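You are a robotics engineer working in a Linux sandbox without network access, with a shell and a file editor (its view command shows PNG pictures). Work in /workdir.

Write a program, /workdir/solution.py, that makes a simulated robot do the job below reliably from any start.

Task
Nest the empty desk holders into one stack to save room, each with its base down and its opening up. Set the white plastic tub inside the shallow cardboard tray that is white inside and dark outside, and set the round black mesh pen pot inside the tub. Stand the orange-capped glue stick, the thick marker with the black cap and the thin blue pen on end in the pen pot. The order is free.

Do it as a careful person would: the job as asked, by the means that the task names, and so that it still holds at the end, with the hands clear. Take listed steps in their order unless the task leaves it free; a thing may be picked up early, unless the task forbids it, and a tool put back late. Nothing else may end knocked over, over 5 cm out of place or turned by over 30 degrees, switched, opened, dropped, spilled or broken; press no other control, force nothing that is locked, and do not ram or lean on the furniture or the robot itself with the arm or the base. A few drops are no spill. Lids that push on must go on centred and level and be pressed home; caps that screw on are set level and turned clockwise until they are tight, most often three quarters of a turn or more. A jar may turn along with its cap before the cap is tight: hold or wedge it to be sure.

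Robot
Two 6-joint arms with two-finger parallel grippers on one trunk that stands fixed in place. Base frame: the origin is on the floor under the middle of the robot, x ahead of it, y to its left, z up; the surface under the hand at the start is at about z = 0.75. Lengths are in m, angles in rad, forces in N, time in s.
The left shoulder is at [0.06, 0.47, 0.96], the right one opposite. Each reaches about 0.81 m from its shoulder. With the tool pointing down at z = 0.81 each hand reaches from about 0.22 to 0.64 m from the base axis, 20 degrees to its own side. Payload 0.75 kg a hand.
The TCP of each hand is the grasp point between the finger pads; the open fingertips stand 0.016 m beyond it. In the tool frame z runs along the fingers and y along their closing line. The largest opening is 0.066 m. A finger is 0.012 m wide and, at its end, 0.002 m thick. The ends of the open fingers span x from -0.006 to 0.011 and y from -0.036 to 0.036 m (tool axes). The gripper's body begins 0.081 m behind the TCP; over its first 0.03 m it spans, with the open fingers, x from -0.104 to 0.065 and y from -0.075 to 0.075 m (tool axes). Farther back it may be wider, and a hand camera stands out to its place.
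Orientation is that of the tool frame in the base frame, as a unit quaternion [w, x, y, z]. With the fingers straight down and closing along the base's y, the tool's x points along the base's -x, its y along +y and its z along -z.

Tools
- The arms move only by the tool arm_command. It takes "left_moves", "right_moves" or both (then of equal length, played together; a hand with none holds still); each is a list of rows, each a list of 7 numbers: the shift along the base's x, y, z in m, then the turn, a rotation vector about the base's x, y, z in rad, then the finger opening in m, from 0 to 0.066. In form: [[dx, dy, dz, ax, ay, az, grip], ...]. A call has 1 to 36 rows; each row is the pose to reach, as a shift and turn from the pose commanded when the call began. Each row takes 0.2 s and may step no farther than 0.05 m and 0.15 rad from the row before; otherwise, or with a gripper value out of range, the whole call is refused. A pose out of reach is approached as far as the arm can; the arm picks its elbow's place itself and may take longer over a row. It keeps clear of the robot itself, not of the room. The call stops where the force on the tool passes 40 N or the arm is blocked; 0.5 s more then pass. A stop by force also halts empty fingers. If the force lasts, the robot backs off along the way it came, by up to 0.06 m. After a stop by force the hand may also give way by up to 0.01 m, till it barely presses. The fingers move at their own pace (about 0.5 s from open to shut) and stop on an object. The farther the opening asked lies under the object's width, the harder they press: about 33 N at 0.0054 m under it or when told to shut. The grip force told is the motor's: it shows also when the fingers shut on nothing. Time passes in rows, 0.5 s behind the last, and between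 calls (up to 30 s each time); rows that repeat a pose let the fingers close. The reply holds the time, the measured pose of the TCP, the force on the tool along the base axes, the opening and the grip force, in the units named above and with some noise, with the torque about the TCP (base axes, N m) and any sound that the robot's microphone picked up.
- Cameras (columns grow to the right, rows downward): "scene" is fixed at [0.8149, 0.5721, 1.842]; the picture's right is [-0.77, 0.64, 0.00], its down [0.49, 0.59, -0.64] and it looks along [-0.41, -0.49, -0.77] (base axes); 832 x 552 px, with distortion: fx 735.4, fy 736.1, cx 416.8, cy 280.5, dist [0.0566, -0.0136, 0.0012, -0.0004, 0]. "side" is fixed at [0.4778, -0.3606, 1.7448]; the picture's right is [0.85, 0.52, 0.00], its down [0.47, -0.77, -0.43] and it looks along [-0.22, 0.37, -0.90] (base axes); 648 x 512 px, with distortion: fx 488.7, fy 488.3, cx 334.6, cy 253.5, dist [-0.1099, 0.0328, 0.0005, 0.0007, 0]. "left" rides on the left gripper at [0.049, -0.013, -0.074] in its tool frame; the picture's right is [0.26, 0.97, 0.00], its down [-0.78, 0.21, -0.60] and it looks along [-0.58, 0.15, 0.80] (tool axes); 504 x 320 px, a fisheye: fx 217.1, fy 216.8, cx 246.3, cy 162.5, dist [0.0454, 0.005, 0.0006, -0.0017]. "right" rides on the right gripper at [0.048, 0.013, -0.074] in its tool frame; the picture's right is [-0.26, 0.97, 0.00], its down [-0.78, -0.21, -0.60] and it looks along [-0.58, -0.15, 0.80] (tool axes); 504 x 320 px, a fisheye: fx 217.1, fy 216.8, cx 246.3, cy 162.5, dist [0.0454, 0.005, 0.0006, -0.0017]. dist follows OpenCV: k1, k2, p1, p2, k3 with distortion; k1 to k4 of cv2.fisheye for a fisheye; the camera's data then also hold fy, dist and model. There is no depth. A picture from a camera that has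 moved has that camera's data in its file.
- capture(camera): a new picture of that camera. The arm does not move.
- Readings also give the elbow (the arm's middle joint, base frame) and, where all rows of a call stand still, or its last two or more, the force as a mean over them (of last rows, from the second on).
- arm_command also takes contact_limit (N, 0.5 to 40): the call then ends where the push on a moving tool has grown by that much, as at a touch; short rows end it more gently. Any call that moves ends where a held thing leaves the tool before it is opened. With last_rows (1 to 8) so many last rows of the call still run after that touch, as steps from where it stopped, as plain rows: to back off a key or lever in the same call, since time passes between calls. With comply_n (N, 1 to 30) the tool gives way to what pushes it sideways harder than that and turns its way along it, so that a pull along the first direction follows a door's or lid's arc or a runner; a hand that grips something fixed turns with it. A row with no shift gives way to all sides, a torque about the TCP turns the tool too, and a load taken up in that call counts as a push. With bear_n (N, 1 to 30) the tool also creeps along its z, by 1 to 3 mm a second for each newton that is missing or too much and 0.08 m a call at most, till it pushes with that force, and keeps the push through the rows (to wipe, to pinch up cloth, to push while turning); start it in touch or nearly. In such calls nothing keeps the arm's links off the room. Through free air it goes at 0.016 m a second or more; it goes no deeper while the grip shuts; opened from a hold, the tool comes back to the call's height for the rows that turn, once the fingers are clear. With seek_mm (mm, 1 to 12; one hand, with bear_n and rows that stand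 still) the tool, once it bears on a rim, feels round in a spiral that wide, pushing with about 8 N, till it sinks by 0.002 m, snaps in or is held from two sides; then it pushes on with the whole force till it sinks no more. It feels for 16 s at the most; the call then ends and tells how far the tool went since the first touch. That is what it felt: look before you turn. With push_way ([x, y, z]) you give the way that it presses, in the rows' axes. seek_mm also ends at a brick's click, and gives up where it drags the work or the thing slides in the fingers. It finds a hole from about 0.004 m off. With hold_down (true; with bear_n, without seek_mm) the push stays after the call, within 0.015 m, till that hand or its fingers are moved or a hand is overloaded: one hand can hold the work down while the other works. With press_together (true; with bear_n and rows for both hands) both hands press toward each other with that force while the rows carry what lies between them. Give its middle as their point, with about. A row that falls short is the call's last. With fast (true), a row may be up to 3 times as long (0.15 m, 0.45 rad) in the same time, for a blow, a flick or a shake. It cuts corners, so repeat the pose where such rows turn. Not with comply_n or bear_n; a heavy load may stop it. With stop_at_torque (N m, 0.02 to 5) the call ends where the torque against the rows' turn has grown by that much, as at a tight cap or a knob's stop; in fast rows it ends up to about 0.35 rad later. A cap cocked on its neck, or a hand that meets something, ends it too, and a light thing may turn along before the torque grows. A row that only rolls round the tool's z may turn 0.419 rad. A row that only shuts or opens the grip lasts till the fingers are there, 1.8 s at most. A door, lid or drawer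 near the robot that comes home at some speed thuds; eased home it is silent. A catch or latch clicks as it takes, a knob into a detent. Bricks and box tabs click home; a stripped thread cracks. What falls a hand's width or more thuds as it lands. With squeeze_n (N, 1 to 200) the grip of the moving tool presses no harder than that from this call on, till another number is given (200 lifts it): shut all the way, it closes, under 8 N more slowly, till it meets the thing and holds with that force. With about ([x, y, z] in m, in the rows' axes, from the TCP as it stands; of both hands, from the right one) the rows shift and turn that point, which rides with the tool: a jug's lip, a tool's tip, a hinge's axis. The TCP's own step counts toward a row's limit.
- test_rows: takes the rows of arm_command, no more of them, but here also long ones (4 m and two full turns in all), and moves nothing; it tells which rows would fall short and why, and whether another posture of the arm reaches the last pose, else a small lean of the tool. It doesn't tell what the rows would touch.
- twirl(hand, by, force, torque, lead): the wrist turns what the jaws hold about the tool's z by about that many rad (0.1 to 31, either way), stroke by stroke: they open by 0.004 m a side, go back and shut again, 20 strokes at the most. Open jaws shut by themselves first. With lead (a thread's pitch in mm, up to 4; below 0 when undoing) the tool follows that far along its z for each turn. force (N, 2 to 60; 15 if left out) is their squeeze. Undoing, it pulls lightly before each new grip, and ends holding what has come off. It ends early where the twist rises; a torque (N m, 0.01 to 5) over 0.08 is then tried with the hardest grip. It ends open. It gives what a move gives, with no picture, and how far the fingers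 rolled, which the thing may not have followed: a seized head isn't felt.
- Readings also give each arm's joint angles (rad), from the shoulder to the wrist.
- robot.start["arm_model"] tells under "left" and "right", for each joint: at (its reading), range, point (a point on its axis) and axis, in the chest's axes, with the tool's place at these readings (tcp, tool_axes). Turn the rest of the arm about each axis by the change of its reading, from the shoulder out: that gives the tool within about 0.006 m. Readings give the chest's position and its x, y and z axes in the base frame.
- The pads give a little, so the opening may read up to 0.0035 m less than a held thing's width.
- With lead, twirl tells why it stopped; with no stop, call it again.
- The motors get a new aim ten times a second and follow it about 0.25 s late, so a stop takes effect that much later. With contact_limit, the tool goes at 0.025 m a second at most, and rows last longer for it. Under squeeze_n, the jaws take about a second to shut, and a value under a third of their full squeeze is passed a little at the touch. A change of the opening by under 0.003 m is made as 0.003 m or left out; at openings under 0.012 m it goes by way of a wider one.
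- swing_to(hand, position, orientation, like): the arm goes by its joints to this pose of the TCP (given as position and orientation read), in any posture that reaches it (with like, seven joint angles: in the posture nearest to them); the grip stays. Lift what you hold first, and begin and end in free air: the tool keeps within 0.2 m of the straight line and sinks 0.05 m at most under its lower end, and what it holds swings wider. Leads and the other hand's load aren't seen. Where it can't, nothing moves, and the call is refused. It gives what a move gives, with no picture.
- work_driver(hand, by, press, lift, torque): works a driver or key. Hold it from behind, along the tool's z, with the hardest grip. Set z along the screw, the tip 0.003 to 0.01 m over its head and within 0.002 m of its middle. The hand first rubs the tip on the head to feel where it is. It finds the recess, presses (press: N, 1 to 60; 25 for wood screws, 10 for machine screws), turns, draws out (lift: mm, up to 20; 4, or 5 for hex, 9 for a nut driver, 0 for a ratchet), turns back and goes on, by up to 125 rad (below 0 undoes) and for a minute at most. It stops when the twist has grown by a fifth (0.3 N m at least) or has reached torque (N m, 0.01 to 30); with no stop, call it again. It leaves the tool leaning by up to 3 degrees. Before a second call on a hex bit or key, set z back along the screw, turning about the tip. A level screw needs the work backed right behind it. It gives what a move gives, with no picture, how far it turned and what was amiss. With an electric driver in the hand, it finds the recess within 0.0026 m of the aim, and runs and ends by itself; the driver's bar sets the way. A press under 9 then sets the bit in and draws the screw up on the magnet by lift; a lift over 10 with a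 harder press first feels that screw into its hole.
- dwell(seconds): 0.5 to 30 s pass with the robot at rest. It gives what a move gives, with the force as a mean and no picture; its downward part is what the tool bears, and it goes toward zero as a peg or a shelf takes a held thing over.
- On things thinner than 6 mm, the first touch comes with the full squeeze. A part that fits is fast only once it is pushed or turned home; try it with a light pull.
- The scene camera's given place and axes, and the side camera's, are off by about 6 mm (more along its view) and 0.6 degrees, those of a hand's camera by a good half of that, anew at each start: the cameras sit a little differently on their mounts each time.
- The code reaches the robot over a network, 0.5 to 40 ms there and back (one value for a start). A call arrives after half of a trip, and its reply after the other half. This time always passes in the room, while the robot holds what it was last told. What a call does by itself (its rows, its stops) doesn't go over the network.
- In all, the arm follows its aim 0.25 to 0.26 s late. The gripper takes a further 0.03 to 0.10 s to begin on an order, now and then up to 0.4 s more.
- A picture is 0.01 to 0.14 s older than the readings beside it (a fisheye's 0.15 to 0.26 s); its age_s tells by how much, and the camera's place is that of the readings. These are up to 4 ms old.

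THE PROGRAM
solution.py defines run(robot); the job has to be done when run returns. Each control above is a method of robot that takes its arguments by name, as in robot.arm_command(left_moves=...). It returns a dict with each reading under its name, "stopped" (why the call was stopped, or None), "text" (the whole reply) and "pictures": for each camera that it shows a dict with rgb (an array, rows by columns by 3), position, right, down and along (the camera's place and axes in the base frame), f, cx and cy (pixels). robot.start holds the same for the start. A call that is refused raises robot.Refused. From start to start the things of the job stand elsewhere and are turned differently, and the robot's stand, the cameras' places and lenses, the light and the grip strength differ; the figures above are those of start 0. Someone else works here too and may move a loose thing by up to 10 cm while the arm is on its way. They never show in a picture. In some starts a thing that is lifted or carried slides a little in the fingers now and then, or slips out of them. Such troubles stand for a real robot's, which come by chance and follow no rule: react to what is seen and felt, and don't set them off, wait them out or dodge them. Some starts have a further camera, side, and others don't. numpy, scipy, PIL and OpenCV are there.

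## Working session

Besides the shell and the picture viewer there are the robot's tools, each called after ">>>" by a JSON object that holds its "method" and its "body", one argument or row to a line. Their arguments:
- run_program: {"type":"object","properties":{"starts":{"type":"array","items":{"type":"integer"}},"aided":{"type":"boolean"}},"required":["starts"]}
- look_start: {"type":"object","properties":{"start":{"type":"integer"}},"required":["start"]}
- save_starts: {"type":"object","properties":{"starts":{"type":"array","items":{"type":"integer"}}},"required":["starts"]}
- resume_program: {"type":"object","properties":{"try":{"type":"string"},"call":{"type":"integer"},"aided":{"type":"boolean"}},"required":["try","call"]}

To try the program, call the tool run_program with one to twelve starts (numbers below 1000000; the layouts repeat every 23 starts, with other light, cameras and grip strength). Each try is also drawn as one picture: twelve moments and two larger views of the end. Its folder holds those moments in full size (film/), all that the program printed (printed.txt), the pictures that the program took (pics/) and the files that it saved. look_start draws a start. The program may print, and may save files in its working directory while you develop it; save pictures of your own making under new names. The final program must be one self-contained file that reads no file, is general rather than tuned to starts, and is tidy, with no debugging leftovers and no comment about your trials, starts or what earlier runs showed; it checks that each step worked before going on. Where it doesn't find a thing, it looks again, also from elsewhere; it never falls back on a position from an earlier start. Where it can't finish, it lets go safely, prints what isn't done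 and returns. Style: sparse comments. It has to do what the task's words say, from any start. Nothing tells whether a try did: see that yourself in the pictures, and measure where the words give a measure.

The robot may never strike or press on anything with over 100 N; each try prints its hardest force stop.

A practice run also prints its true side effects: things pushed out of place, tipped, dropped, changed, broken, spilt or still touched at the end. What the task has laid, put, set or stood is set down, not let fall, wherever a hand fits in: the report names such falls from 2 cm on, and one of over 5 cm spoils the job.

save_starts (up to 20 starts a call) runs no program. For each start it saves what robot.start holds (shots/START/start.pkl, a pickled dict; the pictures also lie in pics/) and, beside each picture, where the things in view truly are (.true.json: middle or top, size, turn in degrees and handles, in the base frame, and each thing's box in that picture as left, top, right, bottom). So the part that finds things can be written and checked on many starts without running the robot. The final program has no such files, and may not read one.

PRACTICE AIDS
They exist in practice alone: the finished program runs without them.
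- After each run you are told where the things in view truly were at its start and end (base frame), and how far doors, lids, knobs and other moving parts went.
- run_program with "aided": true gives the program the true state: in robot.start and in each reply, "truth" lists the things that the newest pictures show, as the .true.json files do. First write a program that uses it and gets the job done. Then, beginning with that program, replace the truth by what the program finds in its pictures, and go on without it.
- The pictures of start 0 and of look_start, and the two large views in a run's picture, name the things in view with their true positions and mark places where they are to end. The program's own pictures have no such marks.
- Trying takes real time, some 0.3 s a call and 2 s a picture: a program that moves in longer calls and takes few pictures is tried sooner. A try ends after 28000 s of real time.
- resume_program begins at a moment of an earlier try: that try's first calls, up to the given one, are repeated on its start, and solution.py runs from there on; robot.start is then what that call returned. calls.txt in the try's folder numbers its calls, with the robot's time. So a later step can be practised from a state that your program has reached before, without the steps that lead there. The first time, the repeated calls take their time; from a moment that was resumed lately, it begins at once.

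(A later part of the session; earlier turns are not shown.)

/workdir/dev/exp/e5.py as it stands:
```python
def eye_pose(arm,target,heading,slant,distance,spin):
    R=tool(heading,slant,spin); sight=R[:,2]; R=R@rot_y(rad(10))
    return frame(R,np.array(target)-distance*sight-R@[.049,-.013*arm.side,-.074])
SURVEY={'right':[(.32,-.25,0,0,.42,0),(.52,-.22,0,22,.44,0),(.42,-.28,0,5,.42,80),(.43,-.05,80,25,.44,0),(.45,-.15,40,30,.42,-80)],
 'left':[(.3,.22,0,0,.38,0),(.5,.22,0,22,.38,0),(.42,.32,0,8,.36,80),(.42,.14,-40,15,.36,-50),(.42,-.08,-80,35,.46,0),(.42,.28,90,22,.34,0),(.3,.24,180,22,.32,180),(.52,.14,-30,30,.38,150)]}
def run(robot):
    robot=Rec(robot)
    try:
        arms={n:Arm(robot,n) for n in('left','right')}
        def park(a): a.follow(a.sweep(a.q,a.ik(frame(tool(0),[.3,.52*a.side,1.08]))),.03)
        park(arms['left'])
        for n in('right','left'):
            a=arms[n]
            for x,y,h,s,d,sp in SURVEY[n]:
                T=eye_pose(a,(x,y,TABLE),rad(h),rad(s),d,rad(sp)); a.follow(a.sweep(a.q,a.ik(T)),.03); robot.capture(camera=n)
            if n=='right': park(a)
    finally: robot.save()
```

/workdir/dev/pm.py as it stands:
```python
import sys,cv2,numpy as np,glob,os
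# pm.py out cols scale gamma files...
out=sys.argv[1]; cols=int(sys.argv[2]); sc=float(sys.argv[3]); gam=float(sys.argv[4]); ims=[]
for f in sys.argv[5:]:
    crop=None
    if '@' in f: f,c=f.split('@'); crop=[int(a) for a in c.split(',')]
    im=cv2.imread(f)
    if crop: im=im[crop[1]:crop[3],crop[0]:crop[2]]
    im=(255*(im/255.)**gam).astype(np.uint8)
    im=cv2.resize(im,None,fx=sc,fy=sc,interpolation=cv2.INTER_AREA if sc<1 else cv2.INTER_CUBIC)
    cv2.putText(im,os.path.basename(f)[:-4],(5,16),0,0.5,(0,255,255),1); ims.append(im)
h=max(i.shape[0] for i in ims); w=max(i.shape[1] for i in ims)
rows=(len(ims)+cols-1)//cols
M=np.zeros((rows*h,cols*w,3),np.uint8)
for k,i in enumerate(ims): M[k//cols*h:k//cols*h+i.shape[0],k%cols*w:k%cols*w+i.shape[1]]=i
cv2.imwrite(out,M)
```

>>> {"method": "run_program", "body": {
  "starts": [46,47,51,52,54,57,59,62,64,68],
  "aided": true
}}

```text
start 46: the program ran to its end; ended at 57 s after 28 calls; force stops 0; side effects: none; picture: runs/008_start46/film.png
truly, at the start (base frame, m): white tub middle [0.324, -0.37, 0.8], turned -12.0 degrees; cardboard tray top [0.422, -0.092, 0.751], turned -95.0 degrees; pen pot middle [0.291, 0.262, 0.799], turned -107.0 degrees; white tub top [0.324, -0.37, 0.753], turned -12.0 degrees; glue stick middle [0.397, 0.234, 0.798], turned 26.0 degrees; pen pot top [0.291, 0.262, 0.754], turned -107.0 degrees; marker pen middle [0.56, 0.099, 0.759], turned -18.0 degrees; pen middle [0.383, 0.131, 0.755], turned -55.0 degrees; cardboard tray middle [0.413, -0.089, 0.773], turned -95.0 degrees; rubber stamp middle [0.489, 0.304, 0.789], turned -105.0 degrees; loose job slip middle [0.31, 0.382, 0.751], its own corners [[0.28, 0.439, 0.75], [0.267, 0.335, 0.75], [0.341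, 0.326, 0.75], [0.353, 0.43, 0.75]], 100% lying open; slip pad middle [0.601, 0.194, 0.754], turned -90.0 degrees; ink pad middle [0.468, 0.415, 0.757], turned -93.0 degrees; ink pad lid middle [0.543, 0.411, 0.755], turned to 178.0 degrees (shut 0.0, open 178.0); loose order slip middle [0.618, 0.342, 0.75], its own corners [[0.584, 0.397, 0.75], [0.578, 0.292, 0.75], [0.651, 0.287, 0.75], [0.658, 0.392, 0.75]], 100% lying open
truly, at the end (base frame, m): white tub middle [0.324, -0.37, 0.8], turned -12.0 degrees; cardboard tray top [0.422, -0.092, 0.751], turned -95.0 degrees; pen pot middle [0.291, 0.262, 0.799], turned -107.0 degrees; white tub top [0.324, -0.37, 0.753], turned -12.0 degrees; glue stick middle [0.397, 0.234, 0.798], turned 26.0 degrees; pen pot top [0.291, 0.262, 0.754], turned -107.0 degrees; marker pen middle [0.56, 0.099, 0.759], turned -18.0 degrees; pen middle [0.383, 0.131, 0.755], turned -55.0 degrees; rubber stamp middle [0.489, 0.304, 0.789], turned -105.0 degrees; loose job slip middle [0.31, 0.382, 0.751], its own corners [[0.28, 0.439, 0.75], [0.267, 0.335, 0.75], [0.341, 0.326, 0.75], [0.353, 0.43, 0.75]], 100% lying open; paper scrap middle [0.344, -0.565, 0.752], turned 155.0 degrees; paper scrap middle [0.368, -0.521, 0.752], turned 174.0 degrees; ink pad middle [0.468, 0.415, 0.757], turned -93.0 degrees; paper scrap middle [0.368, -0.56, 0.753], turned -176.0 degrees; paper scrap middle [0.362, -0.582, 0.751], turned -135.0 degrees; slip pad middle [0.601, 0.194, 0.754], turned -90.0 degrees
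truly, parts that move: ink pad lid turns from 0 (shut) to 178 (open) degrees: 178 at the start, 178 to 178 on the way, 178 at the end; stapler arm turns from 0 (shut) to 5 (open) degrees: -0 at the start, -0 to -0 on the way, -0 at the end

start 47: the program ran to its end; ended at 56 s after 28 calls; force stops 0; side effects: none; picture: runs/008_start47/film.png
truly, at the start (base frame, m): white tub middle [0.312, -0.397, 0.8], turned -2.0 degrees; cardboard tray top [0.417, -0.127, 0.751], turned -97.0 degrees; pen pot middle [0.285, 0.212, 0.799], turned -111.0 degrees; white tub top [0.312, -0.397, 0.753], turned -2.0 degrees; glue stick middle [0.502, 0.137, 0.798], turned 147.0 degrees; pen pot top [0.285, 0.212, 0.754], turned -111.0 degrees; marker pen middle [0.566, 0.05, 0.759], turned 0.0 degrees; pen middle [0.445, 0.201, 0.755], turned 172.0 degrees; cardboard tray middle [0.409, -0.124, 0.773], turned -97.0 degrees; rubber stamp middle [0.499, 0.265, 0.789], turned -107.0 degrees; loose job slip middle [0.323, 0.344, 0.751], its own corners [[0.294, 0.402, 0.75], [0.278, 0.298, 0.75], [0.351, 0.287, 0.75], [0.367, 0.39, 0.75]], 100% lying open; ink pad middle [0.483, 0.377, 0.757], turned -95.0 degrees; slip pad middle [0.607, 0.152, 0.754], turned -92.0 degrees; ink pad lid middle [0.557, 0.371, 0.755], turned to 178.0 degrees (shut 0.0, open 178.0)
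truly, at the end (base frame, m): white tub middle [0.312, -0.397, 0.8], turned -2.0 degrees; cardboard tray top [0.417, -0.127, 0.751], turned -97.0 degrees; pen pot middle [0.285, 0.212, 0.799], turned -111.0 degrees; white tub top [0.312, -0.397, 0.753], turned -2.0 degrees; glue stick middle [0.502, 0.137, 0.798], turned 147.0 degrees; pen pot top [0.285, 0.212, 0.754], turned -111.0 degrees; marker pen middle [0.566, 0.05, 0.759], turned 0.0 degrees; pen middle [0.445, 0.201, 0.755], turned 172.0 degrees; rubber stamp middle [0.499, 0.265, 0.789], turned -107.0 degrees; loose job slip middle [0.323, 0.344, 0.751], its own corners [[0.294, 0.402, 0.75], [0.278, 0.298, 0.75], [0.351, 0.287, 0.75], [0.367, 0.39, 0.75]], 100% lying open; ink pad middle [0.483, 0.377, 0.757], turned -95.0 degrees; paper scrap middle [0.346, -0.56, 0.752], turned 172.0 degrees; paper scrap middle [0.32, -0.603, 0.752], turned 153.0 degrees; paper scrap middle [0.345, -0.599, 0.753], turned -178.0 degrees; paper scrap middle [0.338, -0.621, 0.751], turned -137.0 degrees; slip pad middle [0.607, 0.152, 0.754], turned -92.0 degrees
truly, parts that move: ink pad lid turns from 0 (shut) to 178 (open) degrees: 178 at the start, 178 to 178 on the way, 178 at the end; stapler arm turns from 0 (shut) to 5 (open) degrees: -0 at the start, -0 to -0 on the way, -0 at the end

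start 51: the program ran to its end; ended at 56 s after 28 calls; force stops 0; side effects: none; picture: runs/008_start51/film.png
truly, at the start (base frame, m): white tub middle [0.486, -0.205, 0.8], turned -174.0 degrees; cardboard tray top [0.496, -0.003, 0.751], turned -84.0 degrees; pen pot middle [0.223, 0.237, 0.799], turned -62.0 degrees; white tub top [0.486, -0.205, 0.753], turned -174.0 degrees; glue stick middle [0.339, 0.153, 0.798], turned -70.0 degrees; pen pot top [0.223, 0.237, 0.754], turned -62.0 degrees; marker pen middle [0.609, 0.216, 0.759], turned -170.0 degrees; pen middle [0.353, 0.278, 0.755], turned 116.0 degrees; cardboard tray middle [0.487, -0.002, 0.773], turned -84.0 degrees; rubber stamp middle [0.49, 0.398, 0.789], turned -94.0 degrees; loose job slip middle [0.297, 0.464, 0.751], its own corners [[0.257, 0.514, 0.75], [0.264, 0.409, 0.75], [0.337, 0.414, 0.75], [0.33, 0.519, 0.75]], 100% lying open; ink pad middle [0.449, 0.503, 0.757], turned -82.0 degrees; paper scrap middle [0.519, -0.413, 0.752], turned -175.0 degrees; slip pad middle [0.62, 0.311, 0.754], turned -79.0 degrees; ink pad lid middle [0.522, 0.514, 0.755], turned to 178.0 degrees (shut 0.0, open 178.0); paper scrap middle [0.527, -0.452, 0.753], turned -165.0 degrees
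truly, at the end (base frame, m): white tub middle [0.486, -0.205, 0.8], turned -174.0 degrees; cardboard tray top [0.496, -0.003, 0.751], turned -84.0 degrees; pen pot middle [0.223, 0.237, 0.799], turned -62.0 degrees; white tub top [0.486, -0.205, 0.753], turned -174.0 degrees; glue stick middle [0.339, 0.153, 0.798], turned -70.0 degrees; pen pot top [0.223, 0.237, 0.754], turned -62.0 degrees; marker pen middle [0.609, 0.216, 0.759], turned -170.0 degrees; pen middle [0.353, 0.278, 0.755], turned 116.0 degrees; rubber stamp middle [0.49, 0.398, 0.789], turned -94.0 degrees; cardboard tray middle [0.487, -0.002, 0.773], turned -84.0 degrees; loose job slip middle [0.297, 0.464, 0.751], its own corners [[0.257, 0.514, 0.75], [0.264, 0.409, 0.75], [0.337, 0.414, 0.75], [0.33, 0.519, 0.75]], 100% lying open; slip pad middle [0.62, 0.311, 0.754], turned -79.0 degrees; paper scrap middle [0.504, -0.461, 0.752], turned 166.0 degrees; paper scrap middle [0.525, -0.475, 0.751], turned -124.0 degrees; ink pad middle [0.449, 0.503, 0.757], turned -82.0 degrees; paper scrap middle [0.527, -0.452, 0.753], turned -165.0 degrees
truly, parts that move: ink pad lid turns from 0 (shut) to 178 (open) degrees: 178 at the start, 178 to 178 on the way, 178 at the end

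start 52: the program ran to its end; ended at 56 s after 28 calls; force stops 0; side effects: none; picture: runs/008_start52/film.png
truly, at the start (base frame, m): white tub middle [0.462, -0.169, 0.8], turned -177.0 degrees; cardboard tray top [0.48, 0.033, 0.751], turned -87.0 degrees; pen pot middle [0.281, 0.237, 0.799], turned -124.0 degrees; white tub top [0.462, -0.169, 0.753], turned -177.0 degrees; glue stick middle [0.515, 0.273, 0.798], turned 84.0 degrees; pen pot top [0.281, 0.237, 0.754], turned -124.0 degrees; marker pen middle [0.53, 0.214, 0.759], turned 21.0 degrees; pen middle [0.392, 0.377, 0.755], turned -5.0 degrees; cardboard tray middle [0.472, 0.035, 0.773], turned -87.0 degrees; rubber stamp middle [0.493, 0.434, 0.789], turned -97.0 degrees; ink pad middle [0.457, 0.541, 0.757], turned -85.0 degrees; loose job slip middle [0.304, 0.488, 0.751], its own corners [[0.266, 0.539, 0.75], [0.269, 0.434, 0.75], [0.342, 0.436, 0.75], [0.34, 0.541, 0.75]], 100% lying open; ink pad lid middle [0.53, 0.548, 0.755], turned to 178.0 degrees (shut 0.0, open 178.0); slip pad middle [0.618, 0.341, 0.754], turned -82.0 degrees; loose order slip middle [0.615, 0.49, 0.75], its own corners [[0.574, 0.54, 0.75], [0.582, 0.435, 0.75], [0.655, 0.44, 0.75], [0.648, 0.545, 0.75]], 100% lying open
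truly, at the end (base frame, m): white tub middle [0.462, -0.169, 0.8], turned -177.0 degrees; cardboard tray top [0.48, 0.033, 0.751], turned -87.0 degrees; pen pot middle [0.281, 0.237, 0.799], turned -124.0 degrees; white tub top [0.462, -0.169, 0.753], turned -177.0 degrees; glue stick middle [0.515, 0.273, 0.798], turned 84.0 degrees; pen pot top [0.281, 0.237, 0.754], turned -124.0 degrees; marker pen middle [0.53, 0.214, 0.759], turned 21.0 degrees; pen middle [0.392, 0.377, 0.755], turned -5.0 degrees; cardboard tray middle [0.472, 0.035, 0.773], turned -87.0 degrees; rubber stamp middle [0.493, 0.434, 0.789], turned -97.0 degrees; paper scrap middle [0.469, -0.446, 0.752], turned 163.0 degrees; loose job slip middle [0.304, 0.488, 0.751], its own corners [[0.266, 0.539, 0.75], [0.269, 0.434, 0.75], [0.342, 0.436, 0.75], [0.34, 0.541, 0.75]], 100% lying open; slip pad middle [0.618, 0.341, 0.754], turned -82.0 degrees; paper scrap middle [0.489, -0.46, 0.751], turned -127.0 degrees; paper scrap middle [0.492, -0.437, 0.753], turned -168.0 degrees; paper scrap middle [0.486, -0.399, 0.752], turned -178.0 degrees
truly, parts that move: ink pad lid turns from 0 (shut) to 178 (open) degrees: 178 at the start, 178 to 178 on the way, 178 at the end

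start 54: the program ran to its end; ended at 57 s after 28 calls; force stops 0; side effects: none; picture: runs/008_start54/film.png
truly, at the start (base frame, m): white tub middle [0.388, -0.231, 0.8], turned 178.0 degrees; cardboard tray top [0.425, -0.032, 0.751], turned -92.0 degrees; pen pot middle [0.305, 0.272, 0.799], turned -58.0 degrees; white tub top [0.388, -0.231, 0.753], turned 178.0 degrees; glue stick middle [0.52, 0.259, 0.798], turned 81.0 degrees; pen pot top [0.305, 0.272, 0.754], turned -58.0 degrees; marker pen middle [0.52, 0.146, 0.759], turned 19.0 degrees; pen middle [0.424, 0.321, 0.755], turned 94.0 degrees; cardboard tray middle [0.417, -0.029, 0.773], turned -92.0 degrees; rubber stamp middle [0.475, 0.366, 0.789], turned -102.0 degrees; slip pad middle [0.591, 0.262, 0.754], turned -87.0 degrees; ink pad middle [0.449, 0.476, 0.757], turned -90.0 degrees; loose job slip middle [0.293, 0.462, 0.751], its own corners [[0.26, 0.517, 0.75], [0.253, 0.413, 0.75], [0.327, 0.407, 0.75], [0.334, 0.512, 0.75]], 100% lying open; ink pad lid middle [0.523, 0.476, 0.755], turned to 178.0 degrees (shut 0.0, open 178.0); loose order slip middle [0.603, 0.436, 0.75], its own corners [[0.567, 0.489, 0.75], [0.565, 0.384, 0.75], [0.639, 0.382, 0.75], [0.641, 0.487, 0.75]], 100% lying open; paper scrap middle [0.392, -0.437, 0.752], turned 177.0 degrees
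truly, at the end (base frame, m): white tub middle [0.388, -0.231, 0.8], turned 178.0 degrees; cardboard tray top [0.425, -0.032, 0.751], turned -92.0 degrees; pen pot middle [0.305, 0.272, 0.799], turned -58.0 degrees; white tub top [0.388, -0.231, 0.753], turned 178.0 degrees; glue stick middle [0.52, 0.259, 0.798], turned 81.0 degrees; pen pot top [0.305, 0.272, 0.754], turned -58.0 degrees; marker pen middle [0.52, 0.146, 0.759], turned 19.0 degrees; pen middle [0.424, 0.321, 0.755], turned 94.0 degrees; rubber stamp middle [0.475, 0.366, 0.789], turned -102.0 degrees; cardboard tray middle [0.417, -0.029, 0.773], turned -92.0 degrees; slip pad middle [0.591, 0.262, 0.754], turned -87.0 degrees; paper scrap middle [0.37, -0.482, 0.752], turned 158.0 degrees; paper scrap middle [0.389, -0.499, 0.751], turned -132.0 degrees; paper scrap middle [0.394, -0.476, 0.753], turned -173.0 degrees; paper scrap middle [0.392, -0.437, 0.752], turned 177.0 degrees; loose job slip middle [0.293, 0.462, 0.751], its own corners [[0.26, 0.517, 0.75], [0.253, 0.413, 0.75], [0.327, 0.407, 0.75], [0.334, 0.512, 0.75]], 100% lying open
truly, parts that move: ink pad lid turns from 0 (shut) to 178 (open) degrees: 178 at the start, 178 to 178 on the way, 178 at the end; stapler arm turns from 0 (shut) to 5 (open) degrees: -0 at the start, -0 to -0 on the way, -0 at the end; staple carrier turns from 0 (shut) to 10 (open) degrees: -0 at the start, -0 to -0 on the way, -0 at the end

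start 57: the program ran to its end; ended at 56 s after 28 calls; force stops 0; side effects: none; picture: runs/008_start57/film.png
truly, at the start (base frame, m): white tub middle [0.427, -0.348, 0.8], turned -178.0 degrees; cardboard tray top [0.423, -0.097, 0.751], turned -88.0 degrees; pen pot middle [0.214, 0.208, 0.799], turned -90.0 degrees; white tub top [0.427, -0.348, 0.753], turned -178.0 degrees; glue stick middle [0.311, 0.157, 0.798], turned -113.0 degrees; pen pot top [0.214, 0.208, 0.754], turned -90.0 degrees; marker pen middle [0.541, 0.104, 0.759], turned -6.0 degrees; pen middle [0.336, 0.279, 0.755], turned -142.0 degrees; loose job slip middle [0.257, 0.395, 0.751], its own corners [[0.22, 0.447, 0.75], [0.22, 0.342, 0.75], [0.294, 0.342, 0.75], [0.294, 0.447, 0.75]], 100% lying open; paper scrap middle [0.4, -0.542, 0.752], turned 162.0 degrees; ink pad middle [0.411, 0.412, 0.757], turned -86.0 degrees; paper scrap middle [0.418, -0.495, 0.752], turned -179.0 degrees; paper scrap middle [0.424, -0.534, 0.753], turned -169.0 degrees; paper scrap middle [0.42, -0.557, 0.751], turned -128.0 degrees; rubber stamp middle [0.445, 0.304, 0.789], turned -98.0 degrees; ink pad lid middle [0.485, 0.417, 0.755], turned to 178.0 degrees (shut 0.0, open 178.0)
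truly, at the end (base frame, m): white tub middle [0.427, -0.348, 0.8], turned -178.0 degrees; cardboard tray top [0.423, -0.097, 0.751], turned -88.0 degrees; pen pot middle [0.214, 0.208, 0.799], turned -90.0 degrees; white tub top [0.427, -0.348, 0.753], turned -178.0 degrees; glue stick middle [0.311, 0.157, 0.798], turned -113.0 degrees; pen pot top [0.214, 0.208, 0.754], turned -90.0 degrees; marker pen middle [0.541, 0.104, 0.759], turned -6.0 degrees; pen middle [0.336, 0.279, 0.755], turned -142.0 degrees; rubber stamp middle [0.445, 0.304, 0.789], turned -98.0 degrees; slip pad middle [0.568, 0.208, 0.754], turned -83.0 degrees; ink pad middle [0.411, 0.412, 0.757], turned -86.0 degrees; loose job slip middle [0.257, 0.395, 0.751], its own corners [[0.22, 0.447, 0.75], [0.22, 0.342, 0.75], [0.294, 0.342, 0.75], [0.294, 0.447, 0.75]], 100% lying open; paper scrap middle [0.4, -0.542, 0.752], turned 162.0 degrees; paper scrap middle [0.418, -0.495, 0.752], turned -179.0 degrees; paper scrap middle [0.424, -0.534, 0.753], turned -169.0 degrees; ink pad lid middle [0.485, 0.417, 0.755], turned to 178.0 degrees (shut 0.0, open 178.0)
truly, parts that move: ink pad lid turns from 0 (shut) to 178 (open) degrees: 178 at the start, 178 to 178 on the way, 178 at the end; stapler arm turns from 0 (shut) to 5 (open) degrees: -0 at the start, -0 to -0 on the way, -0 at the end

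start 59: the program ran to its end; ended at 58 s after 28 calls; force stops 0; side effects: none; picture: runs/008_start59/film.png
truly, at the start (base frame, m): white tub middle [0.472, -0.224, 0.8], turned -163.0 degrees; cardboard tray top [0.421, 0.043, 0.751], turned -83.0 degrees; pen pot middle [0.222, 0.354, 0.799], turned -135.0 degrees; white tub top [0.472, -0.224, 0.753], turned -163.0 degrees; glue stick middle [0.253, 0.188, 0.798], turned -126.0 degrees; pen pot top [0.222, 0.354, 0.754], turned -135.0 degrees; marker pen middle [0.453, 0.261, 0.759], turned 118.0 degrees; pen middle [0.402, 0.367, 0.755], turned -178.0 degrees; paper scrap middle [0.459, -0.43, 0.751], turned -123.0 degrees; paper scrap middle [0.438, -0.417, 0.752], turned 167.0 degrees; paper scrap middle [0.461, -0.407, 0.753], turned -164.0 degrees; third printed page middle [0.362, -0.822, 0.75], its own corners [[0.449, -0.633, 0.75], [0.235, -0.658, 0.75], [0.275, -1.011, 0.754], [0.489, -0.987, 0.752]], 100% lying open; second printed page middle [0.364, -0.824, 0.751], its own corners [[0.454, -0.635, 0.75], [0.239, -0.658, 0.75], [0.275, -1.012, 0.754], [0.49, -0.99, 0.752]], 100% lying open; first printed page middle [0.364, -0.825, 0.751], its own corners [[0.452, -0.636, 0.751], [0.237, -0.66, 0.751], [0.276, -1.013, 0.755], [0.49, -0.99, 0.753]], 100% lying open; paper scrap middle [0.453, -0.369, 0.752], turned -174.0 degrees; stapler arm middle [0.635, -0.485, 0.79], turned to -0.0 degrees (shut 0.0, open 5.0)
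truly, at the end (base frame, m): white tub middle [0.472, -0.224, 0.8], turned -163.0 degrees; cardboard tray top [0.421, 0.043, 0.751], turned -83.0 degrees; pen pot middle [0.222, 0.354, 0.799], turned -135.0 degrees; white tub top [0.472, -0.224, 0.753], turned -163.0 degrees; glue stick middle [0.253, 0.188, 0.798], turned -126.0 degrees; pen pot top [0.222, 0.354, 0.754], turned -135.0 degrees; marker pen middle [0.453, 0.261, 0.759], turned 118.0 degrees; pen middle [0.402, 0.367, 0.755], turned -178.0 degrees; cardboard tray middle [0.412, 0.044, 0.773], turned -83.0 degrees; rubber stamp middle [0.407, 0.444, 0.789], turned -93.0 degrees; slip pad middle [0.539, 0.359, 0.754], turned -78.0 degrees; paper scrap middle [0.438, -0.417, 0.752], turned 167.0 degrees; paper scrap middle [0.459, -0.43, 0.751], turned -123.0 degrees; paper scrap middle [0.461, -0.407, 0.753], turned -164.0 degrees; paper scrap middle [0.453, -0.369, 0.752], turned -174.0 degrees; loose job slip middle [0.214, 0.504, 0.751], its own corners [[0.172, 0.553, 0.75], [0.181, 0.448, 0.75], [0.255, 0.455, 0.75], [0.246, 0.559, 0.75]], 100% lying open
truly, parts that move: stapler arm turns from 0 (shut) to 5 (open) degrees: -0 at the start, -0 to -0 on the way, -0 at the end; ink pad lid turns from 0 (shut) to 178 (open) degrees: 178 at the start, 178 to 178 on the way, 178 at the end; punch lever turns from 0 (shut) to 17 (open) degrees: -0 at the start, -0 to -0 on the way, -0 at the end

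start 62: the program ran to its end; ended at 57 s after 28 calls; force stops 0; side effects: none; picture: runs/008_start62/film.png
truly, at the start (base frame, m): white tub middle [0.474, -0.259, 0.8], turned 163.0 degrees; cardboard tray top [0.494, 0.006, 0.751], turned -89.0 degrees; pen pot middle [0.378, 0.231, 0.799], turned 176.0 degrees; white tub top [0.474, -0.259, 0.753], turned 163.0 degrees; glue stick middle [0.423, 0.323, 0.798], turned 21.0 degrees; pen pot top [0.378, 0.231, 0.754], turned 176.0 degrees; marker pen middle [0.533, 0.233, 0.759], turned 100.0 degrees; pen middle [0.476, 0.345, 0.755], turned 88.0 degrees; cardboard tray middle [0.485, 0.009, 0.773], turned -89.0 degrees; rubber stamp middle [0.525, 0.406, 0.789], turned -99.0 degrees; loose job slip middle [0.339, 0.466, 0.751], its own corners [[0.303, 0.519, 0.75], [0.301, 0.414, 0.75], [0.375, 0.412, 0.75], [0.377, 0.517, 0.75]], 100% lying open; slip pad middle [0.646, 0.308, 0.754], turned -84.0 degrees; ink pad middle [0.494, 0.515, 0.757], turned -87.0 degrees
truly, at the end (base frame, m): white tub middle [0.474, -0.259, 0.8], turned 163.0 degrees; cardboard tray top [0.494, 0.006, 0.751], turned -89.0 degrees; pen pot middle [0.378, 0.231, 0.799], turned 176.0 degrees; white tub top [0.474, -0.259, 0.753], turned 163.0 degrees; glue stick middle [0.423, 0.323, 0.798], turned 21.0 degrees; pen pot top [0.378, 0.231, 0.754], turned 176.0 degrees; marker pen middle [0.533, 0.233, 0.759], turned 100.0 degrees; pen middle [0.476, 0.345, 0.755], turned 88.0 degrees; cardboard tray middle [0.485, 0.009, 0.773], turned -89.0 degrees; rubber stamp middle [0.525, 0.406, 0.789], turned -99.0 degrees; loose job slip middle [0.339, 0.466, 0.751], its own corners [[0.303, 0.519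, 0.75], [0.301, 0.414, 0.75], [0.375, 0.412, 0.75], [0.377, 0.517, 0.75]], 100% lying open; paper scrap middle [0.46, -0.474, 0.752], turned 161.0 degrees; paper scrap middle [0.479, -0.49, 0.751], turned -130.0 degrees; paper scrap middle [0.484, -0.467, 0.753], turned -170.0 degrees; slip pad middle [0.646, 0.308, 0.754], turned -84.0 degrees; paper scrap middle [0.479, -0.428, 0.752], turned 179.0 degrees
truly, parts that move: ink pad lid turns from 0 (shut) to 178 (open) degrees: 178 at the start, 178 to 178 on the way, 178 at the end

start 64: the program ran to its end; ended at 57 s after 28 calls; force stops 0; side effects: none; picture: runs/008_start64/film.png
truly, at the start (base frame, m): white tub middle [0.444, -0.325, 0.8], turned 172.0 degrees; cardboard tray top [0.538, -0.072, 0.751], turned 87.0 degrees; pen pot middle [0.283, 0.141, 0.799], turned -17.0 degrees; white tub top [0.444, -0.325, 0.753], turned 172.0 degrees; glue stick middle [0.511, 0.187, 0.798], turned -176.0 degrees; pen pot top [0.283, 0.141, 0.754], turned -17.0 degrees; marker pen middle [0.616, 0.112, 0.759], turned 18.0 degrees; pen middle [0.462, 0.243, 0.755], turned -13.0 degrees; cardboard tray middle [0.546, -0.075, 0.773], turned 87.0 degrees; rubber stamp middle [0.545, 0.322, 0.789], turned -104.0 degrees; loose job slip middle [0.367, 0.419, 0.751], its own corners [[0.336, 0.475, 0.75], [0.325, 0.371, 0.75], [0.398, 0.363, 0.75], [0.409, 0.468, 0.75]], 100% lying open
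truly, at the end (base frame, m): white tub middle [0.444, -0.325, 0.8], turned 172.0 degrees; cardboard tray top [0.538, -0.072, 0.751], turned 87.0 degrees; pen pot middle [0.283, 0.141, 0.799], turned -17.0 degrees; white tub top [0.444, -0.325, 0.753], turned 172.0 degrees; glue stick middle [0.511, 0.187, 0.798], turned -176.0 degrees; pen pot top [0.283, 0.141, 0.754], turned -17.0 degrees; marker pen middle [0.616, 0.112, 0.759], turned 18.0 degrees; pen middle [0.462, 0.243, 0.755], turned -13.0 degrees; rubber stamp middle [0.545, 0.322, 0.789], turned -104.0 degrees; loose job slip middle [0.367, 0.419, 0.751], its own corners [[0.336, 0.475, 0.75], [0.325, 0.371, 0.75], [0.398, 0.363, 0.75], [0.409, 0.468, 0.75]], 100% lying open; paper scrap middle [0.413, -0.527, 0.752], turned 156.0 degrees; paper scrap middle [0.431, -0.544, 0.751], turned -134.0 degrees; paper scrap middle [0.437, -0.522, 0.753], turned -175.0 degrees; paper scrap middle [0.436, -0.483, 0.752], turned 175.0 degrees; ink pad middle [0.523, 0.432, 0.757], turned -92.0 degrees; slip pad middle [0.659, 0.213, 0.754], turned -89.0 degrees
truly, parts that move: ink pad lid turns from 0 (shut) to 178 (open) degrees: 178 at the start, 178 to 178 on the way, 178 at the end; stapler arm turns from 0 (shut) to 5 (open) degrees: -0 at the start, -0 to -0 on the way, -0 at the end

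start 68: the program ran to its end; ended at 57 s after 28 calls; force stops 0; side effects: none; picture: runs/008_start68/film.png
truly, at the start (base frame, m): white tub middle [0.305, -0.337, 0.8], turned -7.0 degrees; cardboard tray top [0.437, -0.055, 0.751], turned -90.0 degrees; pen pot middle [0.328, 0.156, 0.799], turned 20.0 degrees; white tub top [0.305, -0.337, 0.753], turned -7.0 degrees; glue stick middle [0.519, 0.254, 0.798], turned -129.0 degrees; pen pot top [0.328, 0.156, 0.754], turned 20.0 degrees; marker pen middle [0.547, 0.135, 0.759], turned -180.0 degrees; pen middle [0.343, 0.311, 0.755], turned 154.0 degrees; loose job slip middle [0.286, 0.414, 0.751], its own corners [[0.251, 0.468, 0.75], [0.247, 0.363, 0.75], [0.321, 0.361, 0.75], [0.325, 0.466, 0.75]], 100% lying open; paper scrap middle [0.4, -0.526, 0.752], turned 160.0 degrees; paper scrap middle [0.42, -0.48, 0.752], turned 179.0 degrees; paper scrap middle [0.424, -0.519, 0.753], turned -171.0 degrees; paper scrap middle [0.419, -0.542, 0.751], turned -130.0 degrees; ink pad middle [0.441, 0.454, 0.757], turned -88.0 degrees; rubber stamp middle [0.471, 0.345, 0.789], turned -100.0 degrees; ink pad lid middle [0.515, 0.457, 0.755], turned to 178.0 degrees (shut 0.0, open 178.0)
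truly, at the end (base frame, m): white tub middle [0.305, -0.337, 0.8], turned -7.0 degrees; cardboard tray top [0.437, -0.055, 0.751], turned -90.0 degrees; pen pot middle [0.328, 0.156, 0.799], turned 20.0 degrees; white tub top [0.305, -0.337, 0.753], turned -7.0 degrees; glue stick middle [0.519, 0.254, 0.798], turned -129.0 degrees; pen pot top [0.328, 0.156, 0.754], turned 20.0 degrees; marker pen middle [0.547, 0.135, 0.759], turned -180.0 degrees; pen middle [0.343, 0.311, 0.755], turned 154.0 degrees; rubber stamp middle [0.471, 0.345, 0.789], turned -100.0 degrees; loose job slip middle [0.286, 0.414, 0.751], its own corners [[0.251, 0.468, 0.75], [0.247, 0.363, 0.75], [0.321, 0.361, 0.75], [0.325, 0.466, 0.75]], 100% lying open; slip pad middle [0.592, 0.245, 0.754], turned -85.0 degrees; paper scrap middle [0.4, -0.526, 0.752], turned 160.0 degrees; paper scrap middle [0.424, -0.519, 0.753], turned -171.0 degrees; paper scrap middle [0.419, -0.542, 0.751], turned -130.0 degrees; paper scrap middle [0.42, -0.48, 0.752], turned 179.0 degrees; cardboard tray middle [0.429, -0.052, 0.773], turned -90.0 degrees
truly, parts that move: ink pad lid turns from 0 (shut) to 178 (open) degrees: 178 at the start, 178 to 178 on the way, 178 at the end; stapler arm turns from 0 (shut) to 5 (open) degrees: -0 at the start, -0 to -0 on the way, -0 at the end
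```

```bash
cd /workdir
python3 dev/pm.py view/a.png 4 0.95 0.7 $(ls runs/008_start57/pics/0[0-9][0-9]_*.png | grep -v 000_) runs/008_start57/pics/000_left.png
```

```text
(no output)
```

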